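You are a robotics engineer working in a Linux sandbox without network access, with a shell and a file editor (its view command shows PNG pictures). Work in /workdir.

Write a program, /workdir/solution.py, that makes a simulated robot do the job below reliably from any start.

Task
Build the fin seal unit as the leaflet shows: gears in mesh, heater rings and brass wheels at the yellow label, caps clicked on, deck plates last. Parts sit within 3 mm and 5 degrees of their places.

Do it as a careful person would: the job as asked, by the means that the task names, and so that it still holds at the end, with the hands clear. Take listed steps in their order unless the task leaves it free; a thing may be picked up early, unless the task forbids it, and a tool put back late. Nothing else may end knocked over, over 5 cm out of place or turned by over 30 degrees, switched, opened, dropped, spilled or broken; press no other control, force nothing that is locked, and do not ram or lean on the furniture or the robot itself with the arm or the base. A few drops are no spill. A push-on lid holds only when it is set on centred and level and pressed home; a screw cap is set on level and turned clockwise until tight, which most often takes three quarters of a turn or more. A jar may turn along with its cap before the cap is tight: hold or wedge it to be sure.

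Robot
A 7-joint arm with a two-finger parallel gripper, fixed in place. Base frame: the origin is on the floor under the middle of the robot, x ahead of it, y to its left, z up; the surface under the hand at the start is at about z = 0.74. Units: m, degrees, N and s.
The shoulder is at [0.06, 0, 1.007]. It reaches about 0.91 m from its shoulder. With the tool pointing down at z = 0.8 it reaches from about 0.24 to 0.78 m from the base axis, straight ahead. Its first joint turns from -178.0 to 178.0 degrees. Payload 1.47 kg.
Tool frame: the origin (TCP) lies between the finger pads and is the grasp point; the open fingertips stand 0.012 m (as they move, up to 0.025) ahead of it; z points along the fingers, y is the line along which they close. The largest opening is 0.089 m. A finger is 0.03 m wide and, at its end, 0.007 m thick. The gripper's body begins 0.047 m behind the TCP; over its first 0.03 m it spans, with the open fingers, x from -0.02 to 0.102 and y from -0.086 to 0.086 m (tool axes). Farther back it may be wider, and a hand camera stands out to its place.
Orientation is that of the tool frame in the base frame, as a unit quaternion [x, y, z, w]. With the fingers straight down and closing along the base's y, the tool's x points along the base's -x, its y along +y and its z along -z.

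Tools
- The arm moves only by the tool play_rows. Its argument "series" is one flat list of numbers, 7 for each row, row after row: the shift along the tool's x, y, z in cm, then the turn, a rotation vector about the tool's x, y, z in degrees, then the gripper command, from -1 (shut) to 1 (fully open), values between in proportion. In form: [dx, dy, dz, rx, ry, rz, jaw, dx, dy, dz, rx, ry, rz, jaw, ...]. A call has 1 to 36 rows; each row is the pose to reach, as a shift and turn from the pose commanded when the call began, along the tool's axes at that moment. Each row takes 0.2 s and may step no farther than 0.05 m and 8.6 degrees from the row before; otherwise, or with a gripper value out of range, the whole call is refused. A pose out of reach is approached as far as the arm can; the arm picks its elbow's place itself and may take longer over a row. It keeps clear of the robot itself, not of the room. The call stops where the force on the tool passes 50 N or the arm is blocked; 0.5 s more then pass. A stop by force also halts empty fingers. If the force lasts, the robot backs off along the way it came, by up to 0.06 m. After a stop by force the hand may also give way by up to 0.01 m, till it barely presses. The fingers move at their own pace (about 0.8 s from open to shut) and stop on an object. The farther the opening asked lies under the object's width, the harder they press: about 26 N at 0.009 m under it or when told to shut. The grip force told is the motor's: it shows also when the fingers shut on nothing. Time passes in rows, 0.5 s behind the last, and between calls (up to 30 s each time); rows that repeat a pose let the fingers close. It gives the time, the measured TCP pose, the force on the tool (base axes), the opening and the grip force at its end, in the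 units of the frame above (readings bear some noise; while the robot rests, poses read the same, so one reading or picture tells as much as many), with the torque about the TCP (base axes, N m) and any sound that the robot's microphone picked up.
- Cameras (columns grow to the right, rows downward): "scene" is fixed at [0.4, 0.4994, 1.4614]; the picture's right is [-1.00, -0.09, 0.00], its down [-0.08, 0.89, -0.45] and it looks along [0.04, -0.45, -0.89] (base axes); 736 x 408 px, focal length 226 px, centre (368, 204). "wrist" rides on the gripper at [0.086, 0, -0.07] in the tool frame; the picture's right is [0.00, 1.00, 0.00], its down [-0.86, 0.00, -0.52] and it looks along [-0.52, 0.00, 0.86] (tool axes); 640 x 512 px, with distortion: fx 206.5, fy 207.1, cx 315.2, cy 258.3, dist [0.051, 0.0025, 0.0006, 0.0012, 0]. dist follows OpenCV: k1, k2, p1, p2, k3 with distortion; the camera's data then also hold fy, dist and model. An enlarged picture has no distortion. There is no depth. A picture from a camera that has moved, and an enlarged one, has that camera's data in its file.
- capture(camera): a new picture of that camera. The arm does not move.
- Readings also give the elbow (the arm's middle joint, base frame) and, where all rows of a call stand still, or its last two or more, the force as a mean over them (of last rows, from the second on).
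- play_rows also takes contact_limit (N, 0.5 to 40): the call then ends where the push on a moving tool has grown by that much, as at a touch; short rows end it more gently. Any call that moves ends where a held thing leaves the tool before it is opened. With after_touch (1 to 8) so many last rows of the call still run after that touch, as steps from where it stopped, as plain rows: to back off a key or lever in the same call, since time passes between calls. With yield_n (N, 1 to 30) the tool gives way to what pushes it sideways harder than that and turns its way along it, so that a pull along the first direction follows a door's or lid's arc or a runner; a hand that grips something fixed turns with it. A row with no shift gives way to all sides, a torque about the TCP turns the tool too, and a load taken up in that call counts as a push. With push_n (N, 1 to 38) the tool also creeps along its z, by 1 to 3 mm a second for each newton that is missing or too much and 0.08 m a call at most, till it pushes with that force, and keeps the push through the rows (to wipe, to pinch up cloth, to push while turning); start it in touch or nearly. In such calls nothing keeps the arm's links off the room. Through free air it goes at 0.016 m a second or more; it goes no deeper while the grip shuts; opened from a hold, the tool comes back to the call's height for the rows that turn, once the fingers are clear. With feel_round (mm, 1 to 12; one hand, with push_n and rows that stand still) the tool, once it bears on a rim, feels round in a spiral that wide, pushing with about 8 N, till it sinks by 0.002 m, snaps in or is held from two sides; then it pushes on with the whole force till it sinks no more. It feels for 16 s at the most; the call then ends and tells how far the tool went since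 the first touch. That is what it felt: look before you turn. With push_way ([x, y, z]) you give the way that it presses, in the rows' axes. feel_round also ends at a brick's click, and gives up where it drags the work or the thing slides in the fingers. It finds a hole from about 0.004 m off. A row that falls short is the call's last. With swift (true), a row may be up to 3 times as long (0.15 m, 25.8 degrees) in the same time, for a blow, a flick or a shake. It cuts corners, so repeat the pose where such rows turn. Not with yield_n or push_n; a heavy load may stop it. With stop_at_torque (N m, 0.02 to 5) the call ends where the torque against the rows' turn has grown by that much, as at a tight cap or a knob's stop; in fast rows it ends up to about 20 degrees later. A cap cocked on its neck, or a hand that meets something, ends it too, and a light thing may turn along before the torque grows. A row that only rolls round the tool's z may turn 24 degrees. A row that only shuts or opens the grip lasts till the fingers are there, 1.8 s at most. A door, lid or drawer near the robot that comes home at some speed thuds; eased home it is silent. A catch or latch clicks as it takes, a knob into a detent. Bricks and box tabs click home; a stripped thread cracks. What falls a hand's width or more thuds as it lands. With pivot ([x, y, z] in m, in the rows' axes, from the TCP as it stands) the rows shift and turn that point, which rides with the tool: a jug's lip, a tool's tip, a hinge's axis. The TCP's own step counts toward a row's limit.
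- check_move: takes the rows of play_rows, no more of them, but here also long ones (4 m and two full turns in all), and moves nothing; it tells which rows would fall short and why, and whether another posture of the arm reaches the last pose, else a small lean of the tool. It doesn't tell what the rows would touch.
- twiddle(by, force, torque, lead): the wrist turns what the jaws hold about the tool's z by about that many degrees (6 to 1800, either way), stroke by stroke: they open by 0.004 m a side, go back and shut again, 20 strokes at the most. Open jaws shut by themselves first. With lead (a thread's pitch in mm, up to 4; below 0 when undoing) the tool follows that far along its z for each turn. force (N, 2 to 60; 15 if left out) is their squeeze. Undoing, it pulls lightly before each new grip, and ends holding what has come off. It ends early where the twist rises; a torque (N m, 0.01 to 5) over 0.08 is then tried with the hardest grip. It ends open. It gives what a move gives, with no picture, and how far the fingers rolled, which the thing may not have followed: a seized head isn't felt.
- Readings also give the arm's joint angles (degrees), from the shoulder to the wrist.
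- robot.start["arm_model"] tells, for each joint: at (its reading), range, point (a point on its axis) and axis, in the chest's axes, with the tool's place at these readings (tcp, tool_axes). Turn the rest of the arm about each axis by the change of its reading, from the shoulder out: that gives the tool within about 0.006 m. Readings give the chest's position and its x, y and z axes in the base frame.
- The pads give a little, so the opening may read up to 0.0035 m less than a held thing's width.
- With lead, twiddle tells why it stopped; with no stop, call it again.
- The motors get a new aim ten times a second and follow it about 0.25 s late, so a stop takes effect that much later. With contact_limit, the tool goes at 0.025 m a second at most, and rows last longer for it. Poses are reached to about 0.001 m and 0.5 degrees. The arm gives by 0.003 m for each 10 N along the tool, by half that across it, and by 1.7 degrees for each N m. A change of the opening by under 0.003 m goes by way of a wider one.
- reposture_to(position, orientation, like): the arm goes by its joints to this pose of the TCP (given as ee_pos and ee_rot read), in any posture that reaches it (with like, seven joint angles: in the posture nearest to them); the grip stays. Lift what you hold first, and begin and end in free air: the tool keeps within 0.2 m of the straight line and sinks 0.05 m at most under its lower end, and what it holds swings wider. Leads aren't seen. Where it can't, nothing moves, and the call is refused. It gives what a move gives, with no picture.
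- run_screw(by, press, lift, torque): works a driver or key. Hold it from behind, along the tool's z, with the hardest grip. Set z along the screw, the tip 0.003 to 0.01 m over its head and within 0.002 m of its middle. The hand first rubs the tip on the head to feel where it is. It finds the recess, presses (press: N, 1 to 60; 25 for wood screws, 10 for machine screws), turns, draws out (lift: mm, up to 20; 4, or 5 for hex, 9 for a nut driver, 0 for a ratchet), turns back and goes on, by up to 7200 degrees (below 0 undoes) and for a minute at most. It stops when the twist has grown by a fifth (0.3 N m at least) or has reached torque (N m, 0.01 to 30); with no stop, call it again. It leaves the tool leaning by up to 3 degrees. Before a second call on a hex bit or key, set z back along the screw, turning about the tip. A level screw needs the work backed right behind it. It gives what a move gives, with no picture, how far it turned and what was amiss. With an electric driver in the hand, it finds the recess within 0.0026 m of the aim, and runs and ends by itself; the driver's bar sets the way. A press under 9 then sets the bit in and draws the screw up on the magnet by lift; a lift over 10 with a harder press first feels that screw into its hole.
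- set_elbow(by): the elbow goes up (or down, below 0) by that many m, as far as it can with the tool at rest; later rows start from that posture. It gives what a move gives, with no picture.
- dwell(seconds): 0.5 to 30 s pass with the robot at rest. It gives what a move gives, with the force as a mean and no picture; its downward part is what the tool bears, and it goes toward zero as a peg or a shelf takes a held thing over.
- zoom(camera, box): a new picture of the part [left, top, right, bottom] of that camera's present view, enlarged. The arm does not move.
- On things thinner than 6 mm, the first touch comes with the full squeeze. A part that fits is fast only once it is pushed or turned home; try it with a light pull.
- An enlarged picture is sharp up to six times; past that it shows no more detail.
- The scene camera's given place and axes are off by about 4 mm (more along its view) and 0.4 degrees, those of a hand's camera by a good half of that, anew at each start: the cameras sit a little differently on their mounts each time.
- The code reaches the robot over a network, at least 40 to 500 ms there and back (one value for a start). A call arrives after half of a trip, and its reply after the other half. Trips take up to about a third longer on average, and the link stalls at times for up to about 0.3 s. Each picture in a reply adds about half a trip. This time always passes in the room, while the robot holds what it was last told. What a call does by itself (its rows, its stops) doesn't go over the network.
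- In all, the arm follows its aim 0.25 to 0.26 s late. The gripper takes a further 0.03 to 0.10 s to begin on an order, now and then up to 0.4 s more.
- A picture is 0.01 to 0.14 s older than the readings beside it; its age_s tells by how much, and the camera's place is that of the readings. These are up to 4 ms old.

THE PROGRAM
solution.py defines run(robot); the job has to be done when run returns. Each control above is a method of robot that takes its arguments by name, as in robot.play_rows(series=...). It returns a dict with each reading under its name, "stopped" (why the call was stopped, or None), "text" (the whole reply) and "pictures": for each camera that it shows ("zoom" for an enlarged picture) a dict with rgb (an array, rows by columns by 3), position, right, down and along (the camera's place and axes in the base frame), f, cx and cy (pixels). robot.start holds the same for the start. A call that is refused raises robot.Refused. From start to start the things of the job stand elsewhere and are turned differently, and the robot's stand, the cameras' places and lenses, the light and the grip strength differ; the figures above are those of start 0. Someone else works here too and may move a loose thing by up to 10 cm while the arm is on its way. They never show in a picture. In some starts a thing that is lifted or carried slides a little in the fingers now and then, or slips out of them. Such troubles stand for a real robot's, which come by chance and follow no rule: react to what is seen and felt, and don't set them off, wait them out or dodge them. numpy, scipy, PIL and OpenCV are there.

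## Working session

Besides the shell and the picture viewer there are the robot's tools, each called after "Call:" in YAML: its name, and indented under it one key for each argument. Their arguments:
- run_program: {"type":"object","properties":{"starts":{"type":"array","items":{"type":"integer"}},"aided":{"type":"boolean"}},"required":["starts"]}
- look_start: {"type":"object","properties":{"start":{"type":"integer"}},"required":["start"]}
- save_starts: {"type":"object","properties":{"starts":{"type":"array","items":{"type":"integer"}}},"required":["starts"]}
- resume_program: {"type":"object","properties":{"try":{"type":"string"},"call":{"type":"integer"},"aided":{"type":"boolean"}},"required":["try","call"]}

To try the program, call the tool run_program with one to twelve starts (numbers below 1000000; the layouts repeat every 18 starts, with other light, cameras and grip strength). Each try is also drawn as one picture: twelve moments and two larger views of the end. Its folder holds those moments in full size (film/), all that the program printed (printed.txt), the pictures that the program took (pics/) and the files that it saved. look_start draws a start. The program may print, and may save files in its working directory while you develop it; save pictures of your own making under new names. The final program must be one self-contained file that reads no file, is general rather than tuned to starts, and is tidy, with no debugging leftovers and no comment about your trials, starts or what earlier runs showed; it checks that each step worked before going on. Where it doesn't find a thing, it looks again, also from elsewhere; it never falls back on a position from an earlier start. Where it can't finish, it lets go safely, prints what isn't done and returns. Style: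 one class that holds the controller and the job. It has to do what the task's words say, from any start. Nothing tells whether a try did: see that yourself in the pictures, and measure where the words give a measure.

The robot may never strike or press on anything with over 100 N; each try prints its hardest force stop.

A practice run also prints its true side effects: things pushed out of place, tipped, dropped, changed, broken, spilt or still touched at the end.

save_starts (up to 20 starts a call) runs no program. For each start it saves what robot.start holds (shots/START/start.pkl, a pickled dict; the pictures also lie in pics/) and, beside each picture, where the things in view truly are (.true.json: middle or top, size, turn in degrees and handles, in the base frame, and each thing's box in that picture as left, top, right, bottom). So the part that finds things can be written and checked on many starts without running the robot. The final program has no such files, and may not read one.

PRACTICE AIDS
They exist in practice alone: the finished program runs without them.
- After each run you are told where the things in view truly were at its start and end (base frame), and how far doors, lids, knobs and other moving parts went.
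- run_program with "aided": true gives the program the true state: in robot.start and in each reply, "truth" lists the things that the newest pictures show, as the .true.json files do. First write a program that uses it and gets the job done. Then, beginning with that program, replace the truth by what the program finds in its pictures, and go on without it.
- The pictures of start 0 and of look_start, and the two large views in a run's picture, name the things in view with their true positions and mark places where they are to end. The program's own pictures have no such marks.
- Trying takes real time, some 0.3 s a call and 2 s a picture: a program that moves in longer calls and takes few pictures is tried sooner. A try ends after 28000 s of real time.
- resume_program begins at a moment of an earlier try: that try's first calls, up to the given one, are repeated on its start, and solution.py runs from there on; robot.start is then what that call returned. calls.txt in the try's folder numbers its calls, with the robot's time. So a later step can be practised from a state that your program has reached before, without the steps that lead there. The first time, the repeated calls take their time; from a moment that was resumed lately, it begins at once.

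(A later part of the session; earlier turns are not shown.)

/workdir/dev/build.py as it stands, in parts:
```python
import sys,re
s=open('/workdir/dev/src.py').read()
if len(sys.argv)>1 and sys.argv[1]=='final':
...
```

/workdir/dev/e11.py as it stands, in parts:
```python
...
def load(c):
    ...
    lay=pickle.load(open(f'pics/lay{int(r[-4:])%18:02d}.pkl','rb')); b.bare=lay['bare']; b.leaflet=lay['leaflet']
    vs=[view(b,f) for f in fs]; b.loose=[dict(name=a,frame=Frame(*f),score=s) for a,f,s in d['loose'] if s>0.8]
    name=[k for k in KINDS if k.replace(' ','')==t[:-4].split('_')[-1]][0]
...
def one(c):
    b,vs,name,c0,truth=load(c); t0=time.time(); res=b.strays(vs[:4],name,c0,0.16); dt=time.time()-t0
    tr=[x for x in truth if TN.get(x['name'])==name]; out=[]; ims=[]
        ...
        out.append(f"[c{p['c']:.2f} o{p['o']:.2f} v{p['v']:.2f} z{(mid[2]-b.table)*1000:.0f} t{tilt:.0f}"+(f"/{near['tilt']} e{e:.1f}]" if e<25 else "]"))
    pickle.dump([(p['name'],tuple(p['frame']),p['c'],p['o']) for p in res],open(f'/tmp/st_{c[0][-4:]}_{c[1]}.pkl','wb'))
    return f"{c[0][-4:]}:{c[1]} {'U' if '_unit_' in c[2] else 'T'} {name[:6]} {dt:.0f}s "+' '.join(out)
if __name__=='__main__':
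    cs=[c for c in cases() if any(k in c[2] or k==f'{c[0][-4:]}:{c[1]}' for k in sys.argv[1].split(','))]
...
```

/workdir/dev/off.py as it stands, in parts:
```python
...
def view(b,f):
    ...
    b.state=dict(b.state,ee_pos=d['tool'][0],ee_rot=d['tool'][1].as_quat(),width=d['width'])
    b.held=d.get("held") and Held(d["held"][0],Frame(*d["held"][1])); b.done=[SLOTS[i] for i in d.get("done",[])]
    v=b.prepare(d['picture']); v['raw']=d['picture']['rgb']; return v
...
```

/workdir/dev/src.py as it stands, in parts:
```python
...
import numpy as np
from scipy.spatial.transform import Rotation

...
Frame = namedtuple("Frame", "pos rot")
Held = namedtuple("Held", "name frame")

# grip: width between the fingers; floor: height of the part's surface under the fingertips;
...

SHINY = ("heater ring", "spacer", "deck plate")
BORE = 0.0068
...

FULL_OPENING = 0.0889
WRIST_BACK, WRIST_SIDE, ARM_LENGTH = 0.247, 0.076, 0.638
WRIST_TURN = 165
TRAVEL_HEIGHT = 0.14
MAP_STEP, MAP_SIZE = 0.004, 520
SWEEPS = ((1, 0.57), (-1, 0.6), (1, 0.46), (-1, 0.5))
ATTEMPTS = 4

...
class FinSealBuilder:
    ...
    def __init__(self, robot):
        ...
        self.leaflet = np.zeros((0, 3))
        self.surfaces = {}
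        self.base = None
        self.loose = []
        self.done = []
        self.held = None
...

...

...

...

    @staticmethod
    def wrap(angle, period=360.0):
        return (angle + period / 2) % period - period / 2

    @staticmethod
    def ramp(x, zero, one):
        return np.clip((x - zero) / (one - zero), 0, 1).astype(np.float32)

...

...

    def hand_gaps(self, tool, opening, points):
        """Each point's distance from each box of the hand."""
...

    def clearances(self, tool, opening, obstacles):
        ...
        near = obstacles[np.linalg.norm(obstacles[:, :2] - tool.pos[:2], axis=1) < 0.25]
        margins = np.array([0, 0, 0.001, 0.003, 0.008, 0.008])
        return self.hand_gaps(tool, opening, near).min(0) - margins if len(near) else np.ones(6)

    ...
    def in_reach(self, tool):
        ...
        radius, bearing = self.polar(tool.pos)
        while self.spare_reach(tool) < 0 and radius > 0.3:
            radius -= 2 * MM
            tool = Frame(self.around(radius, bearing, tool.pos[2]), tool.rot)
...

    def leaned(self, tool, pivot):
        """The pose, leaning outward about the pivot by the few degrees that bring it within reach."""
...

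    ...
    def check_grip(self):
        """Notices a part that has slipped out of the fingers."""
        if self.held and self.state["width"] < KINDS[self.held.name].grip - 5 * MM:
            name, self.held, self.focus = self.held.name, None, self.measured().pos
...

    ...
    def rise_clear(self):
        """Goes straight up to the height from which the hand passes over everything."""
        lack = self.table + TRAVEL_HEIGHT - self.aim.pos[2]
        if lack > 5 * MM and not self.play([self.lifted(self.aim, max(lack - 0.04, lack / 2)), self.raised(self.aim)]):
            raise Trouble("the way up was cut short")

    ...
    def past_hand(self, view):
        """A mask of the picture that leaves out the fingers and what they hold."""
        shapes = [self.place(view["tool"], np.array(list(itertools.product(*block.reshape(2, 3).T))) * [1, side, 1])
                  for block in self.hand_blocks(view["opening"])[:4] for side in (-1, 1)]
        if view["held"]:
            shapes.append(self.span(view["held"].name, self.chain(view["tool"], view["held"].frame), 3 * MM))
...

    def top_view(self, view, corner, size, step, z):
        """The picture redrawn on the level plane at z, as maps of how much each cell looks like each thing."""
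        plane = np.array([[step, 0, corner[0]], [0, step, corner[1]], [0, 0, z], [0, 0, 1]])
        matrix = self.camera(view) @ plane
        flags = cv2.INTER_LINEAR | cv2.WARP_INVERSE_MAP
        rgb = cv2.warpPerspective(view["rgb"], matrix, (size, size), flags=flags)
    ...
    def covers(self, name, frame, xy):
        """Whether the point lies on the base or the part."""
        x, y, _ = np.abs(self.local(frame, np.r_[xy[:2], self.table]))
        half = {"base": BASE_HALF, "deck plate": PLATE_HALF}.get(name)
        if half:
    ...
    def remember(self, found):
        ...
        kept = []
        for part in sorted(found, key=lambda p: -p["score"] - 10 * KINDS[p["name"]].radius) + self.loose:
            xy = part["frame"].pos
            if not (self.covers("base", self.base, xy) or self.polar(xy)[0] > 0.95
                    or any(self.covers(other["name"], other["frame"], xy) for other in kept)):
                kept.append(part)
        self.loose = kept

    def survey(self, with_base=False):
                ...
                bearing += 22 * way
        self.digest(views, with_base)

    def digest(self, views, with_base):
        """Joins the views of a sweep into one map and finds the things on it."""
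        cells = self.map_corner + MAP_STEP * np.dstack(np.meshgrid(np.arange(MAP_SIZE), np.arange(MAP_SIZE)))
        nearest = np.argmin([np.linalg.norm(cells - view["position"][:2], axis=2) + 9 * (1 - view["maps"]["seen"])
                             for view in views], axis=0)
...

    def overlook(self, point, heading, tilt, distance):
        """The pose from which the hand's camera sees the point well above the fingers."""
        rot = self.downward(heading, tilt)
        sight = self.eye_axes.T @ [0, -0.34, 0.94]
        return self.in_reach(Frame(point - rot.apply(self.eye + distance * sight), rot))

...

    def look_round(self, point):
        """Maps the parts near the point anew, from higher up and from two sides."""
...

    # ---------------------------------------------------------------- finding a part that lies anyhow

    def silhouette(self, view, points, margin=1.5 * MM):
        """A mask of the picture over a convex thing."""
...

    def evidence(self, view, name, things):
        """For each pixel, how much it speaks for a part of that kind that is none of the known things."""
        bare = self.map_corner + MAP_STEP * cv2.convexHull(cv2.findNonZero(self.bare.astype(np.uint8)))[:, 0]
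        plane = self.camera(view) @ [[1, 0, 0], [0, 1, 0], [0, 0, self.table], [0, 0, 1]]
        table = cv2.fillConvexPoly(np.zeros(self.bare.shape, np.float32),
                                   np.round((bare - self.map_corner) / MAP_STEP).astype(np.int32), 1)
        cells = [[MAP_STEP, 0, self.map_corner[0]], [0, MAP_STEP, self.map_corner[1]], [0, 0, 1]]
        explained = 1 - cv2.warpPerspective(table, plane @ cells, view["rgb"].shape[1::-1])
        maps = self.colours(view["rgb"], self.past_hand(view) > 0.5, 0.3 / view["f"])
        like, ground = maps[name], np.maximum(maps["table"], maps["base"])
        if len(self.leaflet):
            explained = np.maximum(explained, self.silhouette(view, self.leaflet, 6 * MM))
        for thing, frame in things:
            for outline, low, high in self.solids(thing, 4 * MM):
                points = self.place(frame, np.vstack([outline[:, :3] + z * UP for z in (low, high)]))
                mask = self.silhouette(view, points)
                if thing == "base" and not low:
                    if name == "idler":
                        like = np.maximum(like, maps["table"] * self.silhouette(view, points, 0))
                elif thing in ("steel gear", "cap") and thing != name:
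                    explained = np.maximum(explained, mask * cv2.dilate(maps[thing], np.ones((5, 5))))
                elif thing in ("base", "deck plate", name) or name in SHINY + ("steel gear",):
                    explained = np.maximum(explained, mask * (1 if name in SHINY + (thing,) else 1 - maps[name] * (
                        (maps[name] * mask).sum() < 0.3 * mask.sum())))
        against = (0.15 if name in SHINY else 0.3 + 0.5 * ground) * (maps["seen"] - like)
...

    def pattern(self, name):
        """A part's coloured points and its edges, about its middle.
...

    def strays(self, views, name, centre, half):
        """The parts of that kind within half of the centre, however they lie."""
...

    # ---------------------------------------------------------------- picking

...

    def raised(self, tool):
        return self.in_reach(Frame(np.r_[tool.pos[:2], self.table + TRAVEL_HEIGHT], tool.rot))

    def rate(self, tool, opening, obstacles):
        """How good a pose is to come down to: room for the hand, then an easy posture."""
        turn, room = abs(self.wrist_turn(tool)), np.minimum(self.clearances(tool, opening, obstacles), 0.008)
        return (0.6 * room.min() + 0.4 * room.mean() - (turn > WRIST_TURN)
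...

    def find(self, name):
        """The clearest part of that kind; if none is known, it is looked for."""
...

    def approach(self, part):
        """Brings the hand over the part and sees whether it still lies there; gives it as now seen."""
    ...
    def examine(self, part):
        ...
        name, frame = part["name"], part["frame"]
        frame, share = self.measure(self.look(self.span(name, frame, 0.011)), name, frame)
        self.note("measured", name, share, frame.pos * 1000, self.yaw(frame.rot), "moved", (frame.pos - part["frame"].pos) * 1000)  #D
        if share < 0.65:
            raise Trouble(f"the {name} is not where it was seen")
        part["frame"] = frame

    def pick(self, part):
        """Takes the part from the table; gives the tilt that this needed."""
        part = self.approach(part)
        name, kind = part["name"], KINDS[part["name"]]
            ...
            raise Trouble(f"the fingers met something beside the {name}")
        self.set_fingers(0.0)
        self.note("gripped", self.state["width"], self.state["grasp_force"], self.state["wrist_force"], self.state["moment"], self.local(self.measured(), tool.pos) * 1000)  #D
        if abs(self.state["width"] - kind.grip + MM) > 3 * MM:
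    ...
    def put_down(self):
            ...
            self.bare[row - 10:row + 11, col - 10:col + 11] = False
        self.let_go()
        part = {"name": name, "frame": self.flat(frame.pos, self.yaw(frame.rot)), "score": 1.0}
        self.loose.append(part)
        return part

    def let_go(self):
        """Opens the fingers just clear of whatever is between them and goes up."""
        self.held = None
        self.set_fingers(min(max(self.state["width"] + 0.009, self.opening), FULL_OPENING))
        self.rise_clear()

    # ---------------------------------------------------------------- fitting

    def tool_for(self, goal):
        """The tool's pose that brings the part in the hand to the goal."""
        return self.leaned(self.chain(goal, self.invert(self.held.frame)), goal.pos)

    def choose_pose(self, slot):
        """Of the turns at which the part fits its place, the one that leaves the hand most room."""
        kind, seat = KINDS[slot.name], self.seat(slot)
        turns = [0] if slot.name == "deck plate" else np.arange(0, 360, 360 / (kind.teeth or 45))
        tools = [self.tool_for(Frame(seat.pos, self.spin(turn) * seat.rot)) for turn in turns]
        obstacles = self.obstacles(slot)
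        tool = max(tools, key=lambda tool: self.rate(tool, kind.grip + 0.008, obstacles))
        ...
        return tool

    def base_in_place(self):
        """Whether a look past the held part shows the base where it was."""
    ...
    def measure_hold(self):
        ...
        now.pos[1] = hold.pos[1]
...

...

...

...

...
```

View /workdir/pics/a.png

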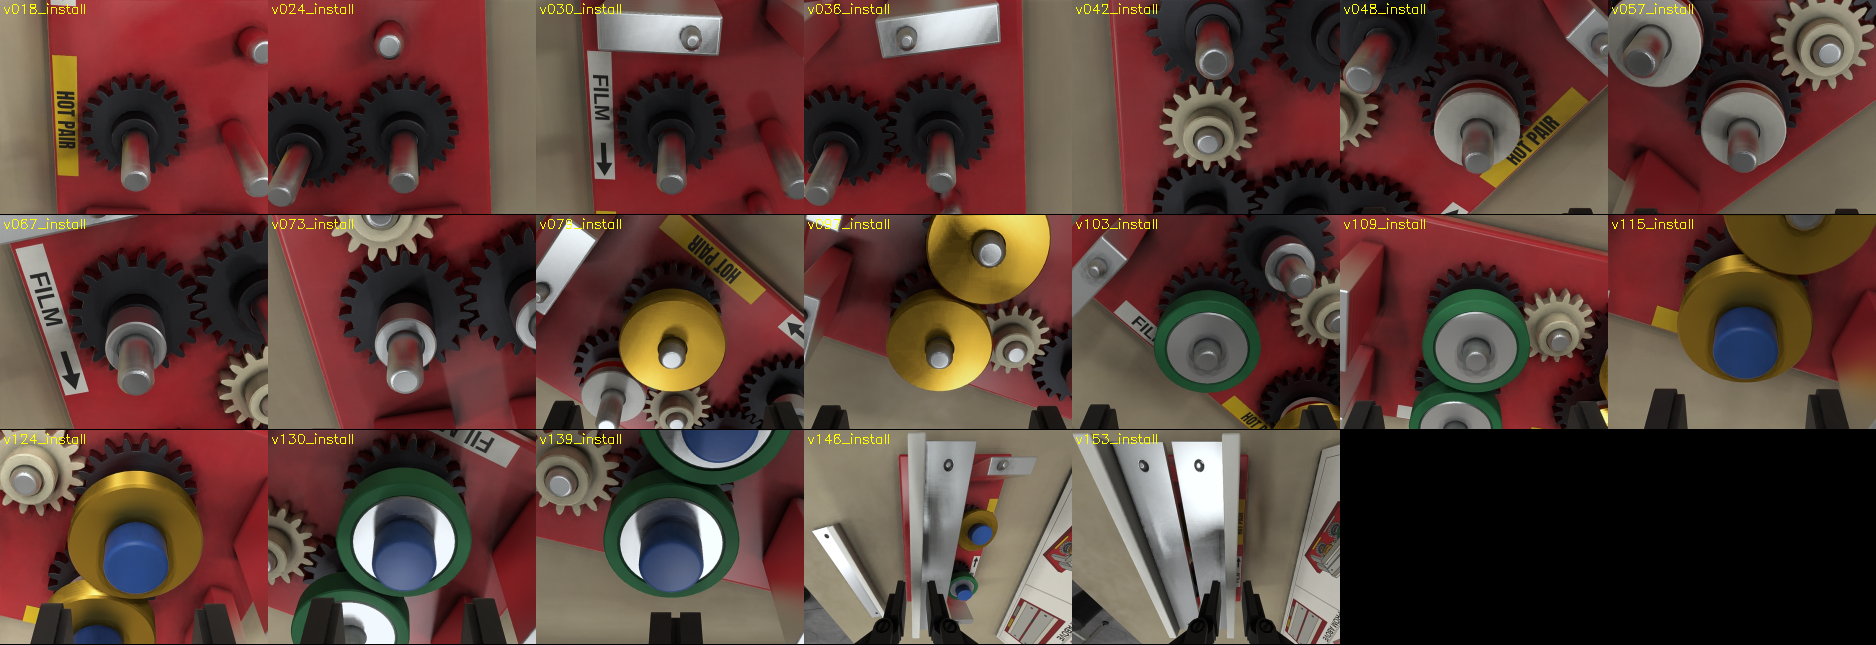

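```bash
cd /workdir; python3 - <<'E'
s=open('dev/src.py').read()
def rep(a,b,n=1):
    global s
    assert s.count(a)==n,(a,s.count(a))
    s=s.replace(a,b)
def cut(a,b,new):
    global s
    i=s.index(a); j=s.index(b,i); s=s[:i]+new+s[j:]
rep("from scipy.spatial.transform","from scipy.spatial import cKDTree\nfrom scipy.spatial.transform")
rep('''Held = namedtuple("Held", "name frame")
''','''
# The part in the hand: its frame in the tool's as it was taken and as it is now, and the width of the grip.
Held = namedtuple("Held", "name frame taken width")
''')
rep("""self.state["width"] < KINDS[self.held.name].grip - 5 * MM:""","""self.state["width"] < self.held.width - 5 * MM:""")
rep("""        lack = self.table + TRAVEL_HEIGHT - self.aim.pos[2]
""","""        lack = self.raised(self.aim).pos[2] - self.aim.pos[2]
""")
rep("""    def raised(self, tool):
        return self.in_reach(Frame(np.r_[tool.pos[:2], self.table + TRAVEL_HEIGHT], tool.rot))

""","")
rep("""    def leaned(self, tool, pivot):""",'''    def raised(self, tool):
        """The pose above the given one at which the hand and what it holds pass over everything."""
        hang = -tool.rot.apply(self.shell(*self.held[:2]))[:, 2].min() if self.held else 0
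        return self.in_reach(Frame(np.r_[tool.pos[:2], self.table + TRAVEL_HEIGHT + max(hang - 0.036, 0)], tool.rot))

    def leaned(self, tool, pivot):''')
rep("""        while self.spare_reach(tool) < 0 and radius > 0.3:
""","""        while radius > 0.3 and (self.spare_reach(tool) < 0
                                or self.clearances(tool, self.opening, self.leaflet).min() < 0):
""")
rep("""        return self.hand_gaps(tool, opening, near).min(0) - margins if len(near) else np.ones(6)""",
"""        return self.hand_gaps(tool, opening, near).min(0) - HAND_MARGINS if len(near) else np.ones(6)""")
rep("""        margins = np.array([0, 0, 0.001, 0.003, 0.008, 0.008])
""","")
rep("""WRIST_TURN = 165
""","""WRIST_TURN = 165
HAND_MARGINS = np.array([0, 0, 0.001, 0.003, 0.008, 0.008])
""")
rep('''    def hand_gaps(self, tool, opening, points):''','''    def hand_corners(self, opening):
        """The corners of those boxes: by box, by half of the hand and by corner."""
        corners = np.array([list(itertools.product(*block.reshape(2, 3).T)) for block in self.hand_blocks(opening)])
        return np.stack([corners, corners * [1, -1, 1]], axis=1)

    def hand_gaps(self, tool, opening, points):''')
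rep("""        shapes = [self.place(view["tool"], np.array(list(itertools.product(*block.reshape(2, 3).T))) * [1, side, 1])
                  for block in self.hand_blocks(view["opening"])[:4] for side in (-1, 1)]
""","""        shapes = [self.place(view["tool"], box) for box in self.hand_corners(view["opening"])[:4].reshape(-1, 8, 3)]
""")
rep("""        for part in sorted(found, key=lambda p: -p["score"] - 10 * KINDS[p["name"]].radius) + self.loose:
            xy = part["frame"].pos
            if not (self.covers("base", self.base, xy) or self.polar(xy)[0] > 0.95
                    or any(self.covers(other["name"], other["frame"], xy) for other in kept)):
                kept.append(part)
""","""        parts = sorted(found, key=lambda p: -p["score"] - 10 * KINDS[p["name"]].radius) + self.loose
        for part in sorted(parts, key=lambda p: not p.get("stray")):
            xy = part["frame"].pos
            if part.get("stray") or not (self.covers("base", self.base, xy) or self.polar(xy)[0] > 0.95
                                         or any(self.covers(other["name"], other["frame"], xy) for other in kept)):
                kept.append(part)
""")
rep("""        x, y, _ = np.abs(self.local(frame, np.r_[xy[:2], self.table]))
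""","""        x, y, _ = np.abs(self.spin(-self.yaw(frame.rot)).apply(np.r_[xy[:2] - frame.pos[:2], 0]))
""")
rep("""        self.digest(views, with_base)
""","""        self.digest(views, with_base)
        return views
""")
cut("    def look_round(self, point):","    # ---------------------------------------------------------------- finding a part that lies","")
cut("    def evidence(self, view, name, things):","    def pattern(self, name):",'''    def evidence(self, view, name, things):
        """For each pixel, how much it speaks for a part of that kind that is none of the known things."""
        maps = self.colours(view["rgb"], self.past_hand(view) > 0.5, 0.3 / view["f"])
        like, shiny = maps[name], name in SHINY
        rim = cv2.convexHull(cv2.findNonZero(self.bare.astype(np.uint8)))[:, 0]
        table = cv2.fillConvexPoly(np.zeros(self.bare.shape, np.float32), rim, 1)
        explained = 1 - cv2.warpPerspective(table, self.camera(view) @ self.plane(self.map_corner, MAP_STEP, self.table),
                                            like.shape[::-1])
        if len(self.leaflet):
            explained = np.maximum(explained, self.silhouette(view, self.leaflet, 6 * MM))
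        for thing, frame in things:
            for outline, low, high in self.solids(thing, 4 * MM):
                points = self.place(frame, np.vstack([outline[:, :3] + z * UP for z in (low, high)]))
                mask = self.silhouette(view, points, 1.5 * MM)
                if thing == "base" and not low:
                    like = np.maximum(like, (name == "idler") * maps["table"] * self.silhouette(view, points, 0))
                elif thing == "steel gear" and shiny:
                    explained = np.maximum(explained, mask * cv2.dilate(maps[thing], np.ones((5, 5))))
                elif thing == name or shiny or (maps[name] * mask).sum() > 0.2 * mask.sum():
                    explained = np.maximum(explained, mask)
        against = 0.15 if shiny else 0.3 + 0.5 * np.maximum(maps["table"], maps["base"])
        view["evidence"], view["seen"] = (like * (1 - explained) - against * (maps["seen"] - like)), maps["seen"]

''')
rep("def silhouette(self, view, points, margin=1.5 * MM):","def silhouette(self, view, points, margin):")
rep("""        plane = np.array([[step, 0, corner[0]], [0, step, corner[1]], [0, 0, z], [0, 0, 1]])
        matrix = self.camera(view) @ plane
""","""        matrix = self.camera(view) @ self.plane(corner, step, z)
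""")
rep("""    def top_view(self, view,""",'''    @staticmethod
    def plane(corner, step, z):
        """From a cell of a level map to its place in the room."""
        return np.array([[step, 0, corner[0]], [0, step, corner[1]], [0, 0, z], [0, 0, 1]])

    def top_view(self, view,''')
cut("    def strays(self, views, name, centre, half):","    # ---------------------------------------------------------------- picking",'''    def votes(self, views, name, cells):
        """For each point in the room, how well the pictures that show it agree on the part's colour there."""
        total, count = 0.0, 0.0
        for view in views:
            uv, blur = self.project(view, cells), 0.5 * min(KINDS[name].radius, 0.025) * view["f"] / 0.3
            total += np.sqrt(self.sample(cv2.GaussianBlur(np.maximum(view["evidence"], 0), (0, 0), blur), uv))
            count += self.sample(view["seen"], uv)
        return total / np.maximum(count, min(len(views), 3))

    def any_lying(self, views, name, centre, half):
        """The parts of that kind within half of the centre. One that is not upright on the table is a stray."""
        kind, found = KINDS[name], []
        cells = np.array([self.grid(half, 5 * MM) + np.r_[centre[:2], self.table + z]
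                          for z in np.arange(5, 100, 5) * MM])
        for _ in range(4):
            votes = self.votes(views, name, cells)
            if votes.max() < 0.3:
                break
            peak = cells[np.unravel_index(votes.argmax(), votes.shape)]
            odds = (votes ** 6 * (np.linalg.norm(cells - peak, axis=2) < 0.03 + kind.radius)).ravel()
            places = np.random.default_rng(0).choice(cells.reshape(-1, 3), 5000, p=odds / odds.sum())
            frame, colour, outline = self.find_pose(views, name, places)
            if name in REVERSIBLE and frame.rot.apply(UP)[2] < 0:
                frame = self.chain(frame, Frame(kind.height * UP, self.downward(0)))
            part = {"name": name, "frame": frame, "score": min(1.6 * outline + 0.2 * colour, 1)}
            part["stray"] = (self.lean(frame.rot) > (12 if kind.band else 4)
                             or abs(frame.pos[2] - self.table) > 4 * MM)
            self.note("lying", name, votes.max(), colour, outline, self.middle(part) * 1000, "lean", self.lean(frame.rot), part["stray"])  #D
            part["c"], part["o"], part["v"] = colour, outline, votes.max()  #D
            if colour > 0.15 and outline > 0.3 and all(
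                    np.linalg.norm(self.middle(part) - self.middle(other)) > 0.015 for other in found):
                found.append(part)
            for view in views:
                for points in (self.shell(name, frame), self.circle(*peak, 6 * MM)[:, :3]):
                    view["evidence"] = np.minimum(view["evidence"], 1 - self.silhouette(view, points, 2 * MM))
        return [part if part["stray"] else dict(part, frame=self.flat(self.middle(part), self.yaw(part["frame"].rot)))
                for part in found]

    def middle(self, part):
        return self.place(part["frame"], KINDS[part["name"]].height / 2 * UP)

    def hunt(self, name, point, half=0.16):
        """Looks at a place from four sides and maps it anew; gives the parts of that kind, however they lie."""
        centre, views = np.r_[point[:2], self.table + 0.03], []
        self.opening = FULL_OPENING
        for turn in np.array([135, 45, -45, -135]) * np.copysign(1, self.wrist_turn(self.aim)):
            self.travel(self.overlook(centre, self.polar(centre)[1] + turn, 0, 0.24 + 0.5 * half, 0.1))
            views.append(self.look(self.circle(*centre, half + 0.01)[:, :3], 330))
        self.loose = [part for part in self.loose
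                      if part["name"] != name or np.linalg.norm(self.middle(part)[:2] - centre[:2]) > half - 0.02]
        self.remember([part for view in views for part in self.round_parts(view, centre, half)
                       if part["name"] != name and part["score"] > 0.7])
        self.weigh(views, name)
        found = self.any_lying(views, name, centre, half)
        self.loose = [part for part in self.loose if all(
            np.linalg.norm(self.middle(part) - self.middle(new)) > 0.012 for new in found)]
        self.remember([part for view in views for part in self.round_parts(view, centre, half)
                       if part["name"] == name and not any(self.covers(name, new["frame"], part["frame"].pos)
                                                           for new in found)] + found)
        return found

    def weigh(self, views, name):
        """Marks in each view what may be a part of that kind other than those that are known for sure."""
        unsure = [part["frame"] for part in self.loose if part["score"] < 0.7]
        things = [thing for thing in self.things() if not any(thing[1] is frame for frame in unsure)]
        for view in views:
            self.evidence(view, name, things)

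    def suspects(self, views, name):
        """The places on the table where a sweep shows the part's colour though no part is known there."""
        self.weigh(views, name)
        cells = self.map_cells(self.table + 0.011)
        votes = np.max([self.votes(views[i:i + 2], name, cells) for i in range(len(views) - 1)], axis=0)
        peaks = (votes == cv2.dilate(votes, np.ones((41, 41), np.uint8))) & (votes > 0.35)
        self.note("suspects", np.c_[votes[peaks], cells[peaks] * 1000])  #D
        return cells[peaks][np.argsort(-votes[peaks])]

''')
rep("""        cells = self.map_corner + MAP_STEP * np.dstack(np.meshgrid(np.arange(MAP_SIZE), np.arange(MAP_SIZE)))
""","""        cells = self.map_cells(self.table)[..., :2]
""")
rep("""    def digest(self, views, with_base):""",'''    def map_cells(self, z):
        return np.dstack([*np.meshgrid(*[np.arange(MAP_SIZE)] * 2), np.ones((MAP_SIZE, MAP_SIZE))]) @ self.plane(
            self.map_corner, MAP_STEP, z)[:3].T

    def digest(self, views, with_base):''')
rep("""    @staticmethod
    def place(frame, points):""",'''    @staticmethod
    def lean(rot):
        """How far a frame's z is from pointing up."""
        return np.degrees(np.arccos(np.clip(rot.apply(UP)[2], -1, 1)))

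    @staticmethod
    def place(frame, points):''')
rep('''SHINY = (''','''REVERSIBLE = ("heater ring", "spacer", "brass wheel", "green wheel")
SHINY = (''')
rep('''    def overlook(self, point, heading, tilt, distance):
        """The pose from which the hand's camera sees the point well above the fingers."""
        rot = self.downward(heading, tilt)
        sight = self.eye_axes.T @ [0, -0.34, 0.94]
''','''    def overlook(self, point, heading, tilt, distance, above=0.34):
        """The pose from which the hand's camera sees the point that far above the picture's middle."""
        rot = self.downward(heading, tilt)
        sight = self.eye_axes.T @ [0, -above, np.sqrt(1 - above ** 2)]
''')
cut("    def find(self, name):","    def approach(self, part):",'''    def searches(self, name):
        """Looks for a missing part ever farther afield, pausing after each look."""
        yield
        if self.failures:
            yield self.hunt(name, self.base.pos)
        for _ in range(2):
            views = self.survey()
            yield
            for point in self.suspects(views, name)[:3]:
                yield self.hunt(name, point, 0.16 if name == "deck plate" else 0.09)

    def find(self, name):
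        """The part of that kind to take next, a stray before all others. Any that is missing is looked for."""
        def rank(part):
            return part["score"] - 0.1 * len(self.failed_at(self.middle(part)))

        needed = sum(slot.name == name for slot in SLOTS[len(self.done):])
        for _ in self.searches(name):
            parts = [part for part in self.loose if part["name"] == name]
            if sum(part["score"] > 0.6 for part in parts) >= needed:
                break
        if not parts:
            raise Trouble(f"no {name} was found")
        return max(parts, key=lambda part: rank(part) + 0.5 * part.get("stray", False))

''')
rep("""        if share < 0.65:
            raise Trouble(f"the {name} is not where it was seen")
""","""        if share < 0.65:
            raise Trouble(f"the {name} does not lie as it was seen")
        if name == "cap":  #D
            self.note("bore", self.fit([view], "spacer", frame, (0.5 * MM, 0.5 * MM, 0, 0, 0, 0), (0.7 * MM,))[1] - share)  #D
        if name == "cap" and self.fit([view], "spacer", frame, (0.5 * MM, 0.5 * MM, 0, 0, 0, 0), (0.7 * MM,))[1] > share - 0.12:
            raise Trouble("the cap lies upside down")
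""")
rep("""        frame, share = self.measure(self.look(self.span(name, frame, 0.011)), name, frame)
""","""        view = self.look(self.span(name, frame, 0.011))
        frame, share = self.measure(view, name, frame)
""")
cut("""        self.set_fingers(0.0)
        self.note("gripped\"""","    def let_go(self):",'''        self.close_on(part, tool, kind.grip)
        return tilt

    def close_on(self, part, tool, width):
        """Shuts the fingers on the part and makes sure that they have it."""
        self.set_fingers(0.0)
        self.note("gripped", self.state["width"], self.state["grasp_force"], self.state["wrist_force"], self.state["moment"], self.local(self.measured(), tool.pos) * 1000)  #D
        if abs(self.state["width"] - width + MM) > 3 * MM:
            raise Trouble(f"the {part['name']} is not between the fingers")
        meant = self.chain(self.invert(tool), part["frame"])
        x, _, z = self.local(self.measured(), part["frame"].pos)
        hold = Frame(np.array([x, meant.pos[1], z]), meant.rot)
        self.held = Held(part["name"], hold, hold, width)
        self.loose = [other for other in self.loose if other is not part]

    def fetch(self, name):
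        """Gets a part of that kind upright into the hand; a stray, or one from far out, is first laid down anew."""
        part = self.find(name)
        for _ in range(8):
            if part.get("stray"):
                part = self.rescue(part)
            elif self.pick(part):
                part = self.put_down()
            else:
                return
        raise Trouble(f"the {name} could not be set upright")

    # ---------------------------------------------------------------- picking up a stray

    def pinches(self, name, frame):
        """The ways to pinch a part, in its own frame: closing direction, width and the points that bear."""
        kind = KINDS[name]
        if name == "deck plate":
            bands = ((kind.grip, np.mean(RAIL_Y), (0.01, kind.height)), (2 * PLATE_HALF[1], 0, (0, kind.floor)))
            return [([0, side, 0], width, np.array([[x, y, z] for x in (-0.008, 0.008) for z in np.linspace(*zs, 3)]))
                    for width, y, zs in bands for side in (-1, 1)]
        top, up = kind.floor or kind.height, frame.rot.inv().apply(UP)
        ways = [(side * UP, top, self.circle(0, 0, top / 2, kind.radius - 3 * MM)[:, :3]) for side in (-1, 1)]
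        for width, low, high in {(kind.grip, kind.floor, kind.height), (2 * kind.radius, 0, top)}:
            ways += [(self.spin(np.degrees(np.arctan2(up[1], up[0])) + turn).apply([1, 0, 0]), width,
                      np.linspace(low, high, 5)[:, None] * UP) for turn in range(0, 360, 15)]
        return ways

    def stray_poses(self, part):
        """The tool's poses that pinch the part, each with the width and with how well the pads cover it."""
        frame = part["frame"]
        for closing, width, points in self.pinches(part["name"], frame):
            y = frame.rot.apply(closing)
            if abs(y[2]) > 0.6:
                continue
            roll = Rotation.from_euler("x", -np.arcsin(y[2]))
            for tilt in range(-30, 61, 10):
                rot = self.downward(np.degrees(np.arctan2(y[1], y[0])) + 90) * roll * Rotation.from_euler(
                    "y", tilt, degrees=True)
                seen = rot.inv().apply(self.place(frame, points))
                for aside, depth in itertools.product((-8 * MM, 0, 8 * MM), np.array([4, 7, 10, 14]) * MM):
                    tip = np.r_[seen.mean(0)[:2] + [aside, 0], seen[:, 2].min() + depth]
                    inside = np.minimum(0.015 - abs(seen[:, 0] - tip[0]), tip[2] - seen[:, 2])
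                    cover = min(self.ramp(inside, 0, 6 * MM).sum() / 4, 1)
                    if cover > 0.3:
                        yield Frame(rot.apply(tip - self.fingertip(width) * UP), rot), width, cover

    def laying(self, name, hold, width):
        """The hand's attitude that sets the part down most nearly upright, and the part's lean then."""
        ups = self.attitudes.inv().apply(UP)
        corners = self.hand_corners(width)
        hand = ((corners @ ups.T).min(axis=(1, 2)) - HAND_MARGINS[:, None]).min(0)
        room = hand - (self.shell(name, hold, 6 * MM) @ ups.T).min(0)
        upright = ups @ hold.rot.apply(UP)
        lean = np.degrees(np.arccos(np.clip(abs(upright) if name in REVERSIBLE else upright, -1, 1)))
        best = np.argmin(lean + 5 * abs(ups[:, 0]) + 15 * abs(ups[:, 1]) + 1e5 * np.maximum(MM - room, 0))
        return self.attitudes[best], lean[best]

    def choose_pinch(self, part):
        """The pose and width for taking a stray: room for the hand, a sure grip, and a way to set it upright."""
        name, frame = part["name"], part["frame"]
        obstacles = np.vstack([self.obstacles(part), self.shell(name, frame)])
        obstacles = obstacles[np.linalg.norm(obstacles - self.middle(part), axis=1) < 0.3]
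        tried, rated = self.failed_at(self.middle(part)), []
        for tool, width, cover in self.stray_poses(part):
            lowest = self.place(tool, self.hand_corners(width).reshape(-1, 3))[:, 2].reshape(6, -1).min(1)
            if ((lowest - HAND_MARGINS).min() > self.table + MM and abs(self.wrist_turn(tool)) < WRIST_TURN
                    and min(self.spare_reach(tool), self.spare_reach(self.lifted(tool, 0.05))) > 0):
                lean = self.laying(name, self.chain(self.invert(tool), frame), width)[1]
                again = sum((tool.rot * before.rot.inv()).magnitude() < np.radians(25) for before in tried)
                rated.append((40 * cover - max(lean, 10) - 0.15 * (180 - self.lean(tool.rot)) - 25 * again, tool, width))
        best = (-np.inf,)
        for rating, tool, width in sorted(rated, key=lambda way: -way[0]):
            if rating < best[0]:
                break
            room = 3.5 * MM
            for pose in (tool, self.backed(tool, 0.015), self.backed(tool, 0.03), self.lifted(self.backed(tool, 0.03), 0.03)):
                if rating - self.crowding(room) > best[0]:
                    room = min(room, self.clearances(pose, width + STRAY_GAP, obstacles).min())
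            if rating - self.crowding(room) > best[0]:
                best = rating - self.crowding(room), room, tool, width
        if len(best) == 1 or best[1] < -2 * MM:
            raise Trouble(f"the fingers cannot get at the {name}")
        self.note("pinch", len(rated), best[0], "room", best[1] * 1000, "width", best[3], "turn", self.wrist_turn(best[2]), "x,y up", np.degrees(np.arcsin(best[2].rot.as_matrix()[2, :2])), "lean after", self.laying(name, self.chain(self.invert(best[2]), frame), best[3])[1])  #D
        return best[2:]

    @staticmethod
    def crowding(room):
        return 1e4 * (3.5 * MM - room) + 8e4 * max(MM - room, 0)

    def backed(self, tool, by):
        return Frame(self.place(tool, -by * UP), tool.rot)

    def way_out(self, part):
        """The least sideways shift after which nothing is over the part; none where it is on a shaft."""
        surface = self.surface(part["name"])
        under = self.place(part["frame"], surface[part["frame"].rot.apply(surface[:, 3:])[:, 2] < 0.1, :3])
        tree, obstacles = cKDTree(under[:, :2]), self.obstacles(part)
        for shift in sorted(self.grid(0.014, 2 * MM), key=np.linalg.norm):
            gap, nearest = tree.query(obstacles[:, :2] - shift[:2], distance_upper_bound=2.5 * MM)
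            near = np.isfinite(gap)
            if not (obstacles[near, 2] > under[nearest[near], 2] + 6 * MM).any():
                return shift
        return np.zeros(3)

    def rescue(self, part):
        """Takes a stray from where it fell and lays it on the table, as upright as one grip allows."""
        name, self.focus = part["name"], self.middle(part)
        found = self.hunt(name, self.focus, KINDS[name].radius + 0.04)
        if not found:
            raise Trouble(f"the {name} is not where it was seen")
        part = min(found, key=lambda new: np.linalg.norm(self.middle(new) - self.focus))
        if not part["stray"]:
            return part
        self.focus, shift = self.middle(part), self.way_out(part)
        tool, width = self.choose_pinch(part)
        before = self.backed(tool, 0.03)
        self.travel(self.lifted(self.raised(before), max(before.pos[2] - self.table - 0.1, 0)))
        self.opening = width + STRAY_GAP
        if not self.play([self.lifted(before, 0.03), before], contact_limit=8):
            raise Trouble(f"something stands over the {name}")
        self.settle(before, MM)
        self.play([Frame(self.aim.pos + tool.pos - before.pos, self.aim.rot)], contact_limit=6)
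        self.note("at stray", self.local(self.measured(), tool.pos) * 1000, "shift", shift * 1000, self.state["joint angles"])  #D
        self.look(self.span(name, part["frame"], 0.02))  #D
        if np.linalg.norm(self.measured().pos - tool.pos) > 5 * MM:
            raise Trouble(f"the fingers met something beside the {name}")
        self.close_on(part, tool, width)
        aside = Frame(self.aim.pos + shift + 2 * MM * UP, self.aim.rot)
        if not self.play([aside, self.lifted(aside, max(self.table + 0.13 - aside.pos[2], 0.02))], contact_limit=15):
            self.play([tool], contact_limit=8)
            self.held = None
            raise Trouble(f"the {name} is caught")
        return self.put_down()

    # ---------------------------------------------------------------- putting down

    def free_spot(self, attitude):
        """The tool's pose for laying the part in the hand on a bare place, well within reach."""
        name, hold, _, width = self.held
        room = cv2.distanceTransform(self.bare.astype(np.uint8), cv2.DIST_L2, 3) * MAP_STEP
        obstacles, steep = self.obstacles(), self.lean(attitude) < 160
        tree, here = cKDTree(obstacles[:, :2]), self.polar(self.aim.pos)[1]
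        turns = (0, 45, -45, 90, -90) if steep else (self.wrist_turn(self.aim),)
        spots = []
        for radius, bearing, turn in itertools.product(np.arange(0.48 if steep else 0.4, 0.68, 0.02),
                                                       here + np.arange(-90, 91, 2.5), turns):
            rot = self.spin(bearing + turn) * attitude
            points = self.shell(name, Frame(np.zeros(3), rot * hold.rot), 0.012)
            offset = self.around(radius, bearing, self.table) - np.r_[points.mean(0)[:2], points[:, 2].min()]
            tool, rim = Frame(offset - rot.apply(hold.pos), rot), (points + offset)[:, :2]
            gap = min(self.sample(room, (rim - self.map_corner) / MAP_STEP).min(), 0.05)
            if gap > 0.008 and self.spare_reach(self.lifted(tool, 0.06)) > 0.01:
                gap = min(gap, tree.query(rim)[0].min())
                spots.append((gap - (gap < 0.008) - 0.02 * np.linalg.norm(tool.pos[:2] - self.aim.pos[:2])
                              - 5e-5 * abs(turn), tool))
        for rating, tool in sorted(spots, key=lambda spot: -spot[0]):
            if rating > -0.5 and self.clearances(tool, width + 0.012, obstacles).min() > 0.01:
                return tool
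        raise Trouble("there is no free place on the table")

    def put_down(self):
        """Lays the part in the hand on a free place, as upright as can be; gives it as a loose part."""
        name, hold, _, width = self.held
        attitude, lean = self.laying(name, hold, width)
        for _ in range(3):
            tool = self.free_spot(attitude)
            self.travel(self.raised(tool))
            self.play([self.lifted(tool, 0.06), self.lifted(tool, -6 * MM)], contact_limit=4)
            frame = self.chain(self.measured(), hold)
            self.note("put down", frame.pos * 1000, "lean", lean, "left", (self.measured().pos - tool.pos) * 1000, self.state["joint angles"])  #D
            if self.measured().pos[2] < tool.pos[2] + 0.012 + 0.02 * (name == "deck plate"):
                break
            col, row = ((frame.pos[:2] - self.map_corner) / MAP_STEP).astype(int)
            self.bare[row - 10:row + 11, col - 10:col + 11] = False
        self.let_go(self.backed(self.aim, 0.02))
        part = {"name": name, "frame": frame, "score": 1.0, "stray": lean > 10}
        if not part["stray"]:
            part["frame"] = self.flat(self.middle(part), self.yaw(frame.rot))
        self.look(self.span(name, frame, 0.03))  #D
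        self.loose.append(part)
        return part

''')
rep('''    def let_go(self):
        """Opens the fingers just clear of whatever is between them and goes up."""
        self.held = None
        self.set_fingers(min(max(self.state["width"] + 0.009, self.opening), FULL_OPENING))
''','''    def let_go(self, by_way_of=None):
        """Opens the fingers just clear of whatever is between them and goes up."""
        self.held = None
        self.set_fingers(min(max(self.state["width"] + STRAY_GAP, self.opening), FULL_OPENING))
        if by_way_of:
            self.play([by_way_of])
''')
s=s.replace("STRAY_GAP","FINGER_GAP")
rep("FULL_OPENING = 0.0889\n","FULL_OPENING, FINGER_GAP = 0.0889, 0.009\n")
rep("""        self.surfaces = {}
""","""        self.surfaces = {}
        self.attitudes = self.downward(0) * Rotation.from_euler(
            "XY", list(itertools.product(range(-30, 31, 5), range(-45, 66, 5))), degrees=True)
""")
rep("""        (name, hold), tool = self.held, self.measured()
""","""        (name, _, hold, _), tool = self.held, self.measured()
""")
rep("""        self.held = Held(name, now)
""","""        self.held = self.held._replace(frame=now)
""")
cut("""        self.set_fingers(0.0)
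        top = self.seat(slot).pos""","        self.press(0.018)","""        top = self.seat(slot).pos + (KINDS["cap"].height + self.fingertip(0.0)) * UP
        obstacles = self.obstacles(slot)
        tool = max((self.leaned(Frame(top, self.downward(heading)), top) for heading in range(0, 360, 10)),
                   key=lambda tool: self.rate(tool, 0.0, obstacles))
        self.opening = 0.0
        self.travel(self.raised(tool))
        self.settle(self.lifted(tool, 0.01))
""")
cut("""        self.done.append(slot)
        self.let_go()""","    def nearest_pose",'''        self.let_go()
        if not self.is_seated(slot):
            raise Trouble(f"the {slot.name} is not seen on its seat")

    def is_seated(self, slot):
        """Whether a look from where the hand is shows the part on its seat."""
        kind, seat = KINDS[slot.name], self.seat(slot)
        view = self.look(self.span(slot.name, seat, 0.02))
        turns = np.arange(9) * 40 / kind.teeth if kind.teeth else [0]
        frame = self.best_match(view, slot.name, [Frame(seat.pos, self.spin(turn) * seat.rot) for turn in turns],
                                self.grid(MM, 0.5 * MM))
        freedom = (0.5 * MM, 0.5 * MM, MM, 0, 0, 3.0 if kind.teeth else 0.0)
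        frame, share = self.fit([view], slot.name, frame, freedom, (MM, 0.7 * MM, 0.5 * MM))
        self.note("seated", share, (frame.pos - seat.pos) * 1000)  #D
        return share > 0.5 and np.linalg.norm(frame.pos - seat.pos) < 3.5 * MM

    def has_landed(self, slot):
        """Whether one of the strays lies just where the part belongs; if so, it counts as fitted."""
        seat = self.seat(slot)
        for part in self.loose:
            off = self.chain(self.invert(seat), part["frame"])
            turn = self.lean(off.rot) / 8 if KINDS[slot.name].band else np.degrees(off.rot.magnitude()) / 2
            if part["name"] == slot.name and turn < 1 and np.linalg.norm(off.pos) < 4.5 * MM:
                self.loose = [other for other in self.loose if other is not part]
                return True
        return False

''')
cut("    def recover(self):","    def withdraw(self):",'''    def recover(self, name):
        """Frees the hand after a step that did not work, and sees how things lie now."""
        self.failures.append((self.focus, self.aim))
        focus = self.focus
        if self.held:
            self.put_down()
        self.let_go()
        self.hunt(name, focus)

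    def fill(self, slot):
        """Fetches and fits one part, trying again where a step does not work."""
        self.clicked = False
        for attempt in range(ATTEMPTS):
            try:
                if attempt:
                    self.recover(slot.name)
                if not self.has_landed(slot):
                    self.fetch(slot.name)
                    self.install(slot)
                if slot.name == "cap" and not self.clicked:
                    self.press_from_above(slot)
                self.done.append(slot)
                return
            except (Trouble, self.robot.Refused) as trouble:
                print(f"{slot.name}: {trouble}")
                self.note("TROUBLE", trouble)  #D
        raise Trouble(f"the {slot.name} could not be fitted")

''')
rep("ATTEMPTS = 4","ATTEMPTS = 6")
open('dev/src.py','w').write(s)
o=open('dev/off.py').read()
o=o.replace('Held(d["held"][0],Frame(*d["held"][1]))','Held(d["held"][0],Frame(*d["held"][1]),Frame(*d["held"][1]),KINDS[d["held"][0]].grip)')
open('dev/off.py','w').write(o)
e=open('dev/e11.py').read()
e=e.replace("res=b.strays(vs[:4],name,c0,0.16)","b.loose=[p for p in b.loose if p['name']!=name]; b.weigh(vs[:4],name); b.log=io.StringIO(); res=b.any_lying(vs[:4],name,c0,0.16)").replace("if s>0.8]","]")
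open('dev/e11.py','w').write(e)
E
cat > dev/e14.py <<'E'
from e11 import *
def plan(c):
    b,vs,name,c0,tr=load(c); res=pickle.load(open(f'/tmp/st_{c[0][-4:]}_{c[1]}.pkl','rb')); out=[]
    for _,f,_,_ in res[:1]:
        p=dict(name=name,frame=Frame(*f),score=1,stray=True)
        if name in REVERSIBLE and p['frame'].rot.apply(UP)[2]<0: p['frame']=b.chain(p['frame'],Frame(KINDS[name].height*UP,b.downward(0)))
        if b.lean(p['frame'].rot)<12 and p['frame'].pos[2]<b.table+.004: continue
        b.loose=[q for q in b.loose if np.linalg.norm(q['frame'].pos-p['frame'].pos)>.015]+[p]; b.log=io.StringIO(); t=time.time()
        try:
            sh=b.way_out(p); tool,w=b.choose_pinch(p); t1=time.time()-t; h=b.chain(b.invert(tool),p['frame']); b.held=Held(name,h,h,w); b.aim=tool
            att,lean=b.laying(name,h,w); sp=b.free_spot(att)
            out.append(f"{c[0][-4:]}:{c[1]} {name[:6]} lean{b.lean(p['frame'].rot):.0f} r{b.polar(tool.pos)[0]:.2f} sh{(sh[:2]*1000).round().astype(int)} {b.log.getvalue().split('pinch')[1].strip()} put{np.degrees(np.arcsin(att.as_matrix()[2,:2])).round()} r{b.polar(sp.pos)[0]:.2f} t{b.wrist_turn(sp):.0f} {t1:.0f}+{time.time()-t-t1:.0f}s")
        except Trouble as e: out.append(f"{c[0][-4:]}:{c[1]} {name} lean{b.lean(p['frame'].rot):.0f} {e} {time.time()-t:.0f}s")
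    return out
if __name__=='__main__':
    cs=[c for c in cases() if any(k in c[2] or k==f'{c[0][-4:]}:{c[1]}' for k in sys.argv[1].split(','))]
    with mp.Pool(2) as p:
        for l in p.imap(plan,cs):
            for x in l: print(re.sub(r'(\d\.\d)\d+(?=\D)',lambda m:m[0] if m[0].startswith('0.') else m[1],x),flush=True)
E
sed -i '1a import re' dev/e14.py; OMP_NUM_THREADS=1 timeout 570 python3 dev/e14.py _unit_,_table_ 2>&1 | cut -c1-200
```

```text
1000:106 cap lean179 r0.66 sh[0 0] 472 -88.3 room 3.5 width 0.022 turn 94.2 x,y up [0. 0.] lean after 113.7 put[65.  0.] r0.54 t-0 1+1s
1000:123 cap lean1 r0.54 sh[0 0] 1864 15.4 room 3.5 width 0.022 turn -0.963 x,y up [0. 0.] lean after 1.0 put[0. 0.] r0.67 t-1 2+0s
1000:134 cap lean178 r0.67 sh[0 0] 474 -87.6 room 3.5 width 0.022 turn 35.6 x,y up [0. 0.] lean after 113.0 put[65.  0.] r0.54 t-0 1+1s
1001:25 steel  lean177 r0.63 sh[ 4 -2] 3262 -88.4 room 1.8 width 0.054 turn 114.8 x,y up [-0.   -0.78] lean after 112.1 put[65.  0.] r0.67 t-0 8+1s
1001:53 heater lean89 r0.56 sh[0 0] 1027 -21.4 room 1.8 width 0.035 turn 102.6 x,y up [-0. 30.] lean after 25.7 put[65.  0.] r0.61 t-0 3+1s
1001:67 spacer lean85 r0.64 sh[0 0] 232 16.2 room 3.5 width 0.022 turn 20.252 x,y up [0. 0.] lean after 19.7 put[65.  0.] r0.63 t0 0+1s
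1002:127 cap lean87 r0.65 sh[0 0] 186 14.7 room 3.5 width 0.022 turn 128.5 x,y up [0. 0.] lean after 21.7 put[65.  0.] r0.59 t0 0+1s
1002:135 green  lean24 r0.49 sh[0 0] 825 16.2 room 3.5 width 0.049 turn -109.0 x,y up [ 18.6 -20.46] lean after 7.4 put[25.  0.] r0.58 t0 2+1s
1002:143 cap lean179 r0.65 sh[0 0] 500 -88.6 room 3.5 width 0.022 turn 35.5 x,y up [-0.  0.] lean after 114.0 put[65.  0.] r0.64 t0 1+1s
1003:42 steel  lean151 r0.69 sh[6 0] 1595 -341.9 room -1.8 width 0.054 turn 159.0 x,y up [ 0.   13.8] lean after 89.7 put[65.  0.] r0.58 t0 7+1s
1003:72 cap lean1 r0.54 sh[0 0] 1875 27.2 room 3.5 width 0.022 turn 14.6 x,y up [-0.  0.] lean after 0.645 put[0. 0.] r0.58 t15 1+0s
1003:83 cap lean91 r0.63 sh[-2  2] 243 -5.8 room 1.8 width 0.022 turn 154.4 x,y up [ 0. -0.] lean after 25.8 put[65.  0.] r0.55 t46 0+1s
1004:133 cap lean98 r0.55 sh[0 0] 295 -17.9 room 3.5 width 0.022 turn -48.5 x,y up [10. -0.] lean after 52.9 put[-35.   0.] r0.68 t90 1+1s
1004:159 deck p lean23 r0.45 sh[0 0] 90 22.6 room 3.5 width 0.012 turn -65.7 x,y up [  0.   -23.3] lean after 0.078 put[0. 0.] r0.59 t-65 0+0s
1004:167 cap lean178 r0.72 sh[0 0] 303 -88.6 room 3.5 width 0.022 turn 62.9 x,y up [0.   2.1] lean after 113.7 put[65.  0.] r0.66 t0 1+1s
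1005:115 cap lean180 r0.64 sh[0 0] 510 -89.1 room 3.5 width 0.022 turn -10.744 x,y up [0. 0.] lean after 114.5 put[65.  0.] r0.66 t-0 1+1s
1005:126 cap lean85 r0.68 sh[0 0] 179 16.0 room 3.5 width 0.022 turn 121.0 x,y up [ 0. -0.] lean after 20.474 put[65.  0.] r0.61 t0 0+1s
1005:134 cap lean178 r0.65 sh[0 0] 508 -110.797 room 3.2 width 0.022 turn 10.248 x,y up [10.   -0.46] lean after 123.2 put[65.  0.] r0.66 t0 1+1s
1006:37 steel  lean2 r0.61 sh[2 0] 3468 -13.2 room 1.4 width 0.022 turn -7.9 x,y up [-10.    1.7] lean after 0.983 put[-10.   0.] r0.53 t-8 12+0s
1008:50 steel  lean36 r0.58 sh[0 0] 2797 4.9 room 3.4 width 0.022 turn -131.0 x,y up [19.0 17.2] lean after 2.6 put[-10.   0.] r0.68 t-131 9+0s
1008:58 spacer lean76 r0.45 sh[0 0] 1277 18.9 room 3.5 width 0.022 turn 126.6 x,y up [-0. -0.] lean after 16.3 put[60.  0.] r0.57 t-46 1+1s
1008:74 brass  lean28 r0.56 sh[-2 -2] 1853 -34.6 room 0.857 width 0.049 turn 79.2 x,y up [28.0 19.6] lean after 15.9 put[35.  0.] r0.67 t-0 8+1s
1008:90 cap lean90 r0.68 sh[0 0] 183 -18.7 room 3.5 width 0.022 turn 1.7 x,y up [0. 0.] lean after 55.1 put[-35.   0.] r0.56 t45 0+1s
1009:80 spacer lean82 r0.69 sh[0 0] 121 13.9 room 3.5 width 0.022 turn 124.5 x,y up [0. 0.] lean after 22.0 put[60.  0.] r0.61 t-0 0+1s
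1009:107 green  lean5 r0.46 sh[0 0] 1943 28.4 room 3.5 width 0.049 turn -5.5 x,y up [ 0.   -2.4] lean after 9.2 put[-5.  0.] r0.65 t-6 2+0s
1009:126 cap lean91 r0.73 sh[0 0] 16 -18.5 room 3.5 width 0.022 turn -10.727 x,y up [50.  0.] lean after 25.9 put[-15.   0.] r0.55 t-10 0+0s
1010:36 steel  lean143 r0.65 sh[-12   2] 3219 -92.6 room 1.4 width 0.054 turn 44.9 x,y up [  0.   -17.3] lean after 82.1 put[65.  0.] r0.66 t0 9+1s
1010:57 deck plate lean71 the fingers cannot get at the deck plate 0s
1011:129 cap lean174 the fingers cannot get at the cap 7s
1011:146 cap lean179 r0.66 sh[0 0] 488 -88.1 room 3.5 width 0.022 turn 46.2 x,y up [0. 0.] lean after 113.6 put[65.  0.] r0.64 t0 1+2s
1011:155 deck p lean21 r0.53 sh[0 0] 158 22.6 room 3.5 width 0.012 turn -92.4 x,y up [ -0.   -20.76] lean after 0.912 put[0. 0.] r0.69 t-92 1+0s
```

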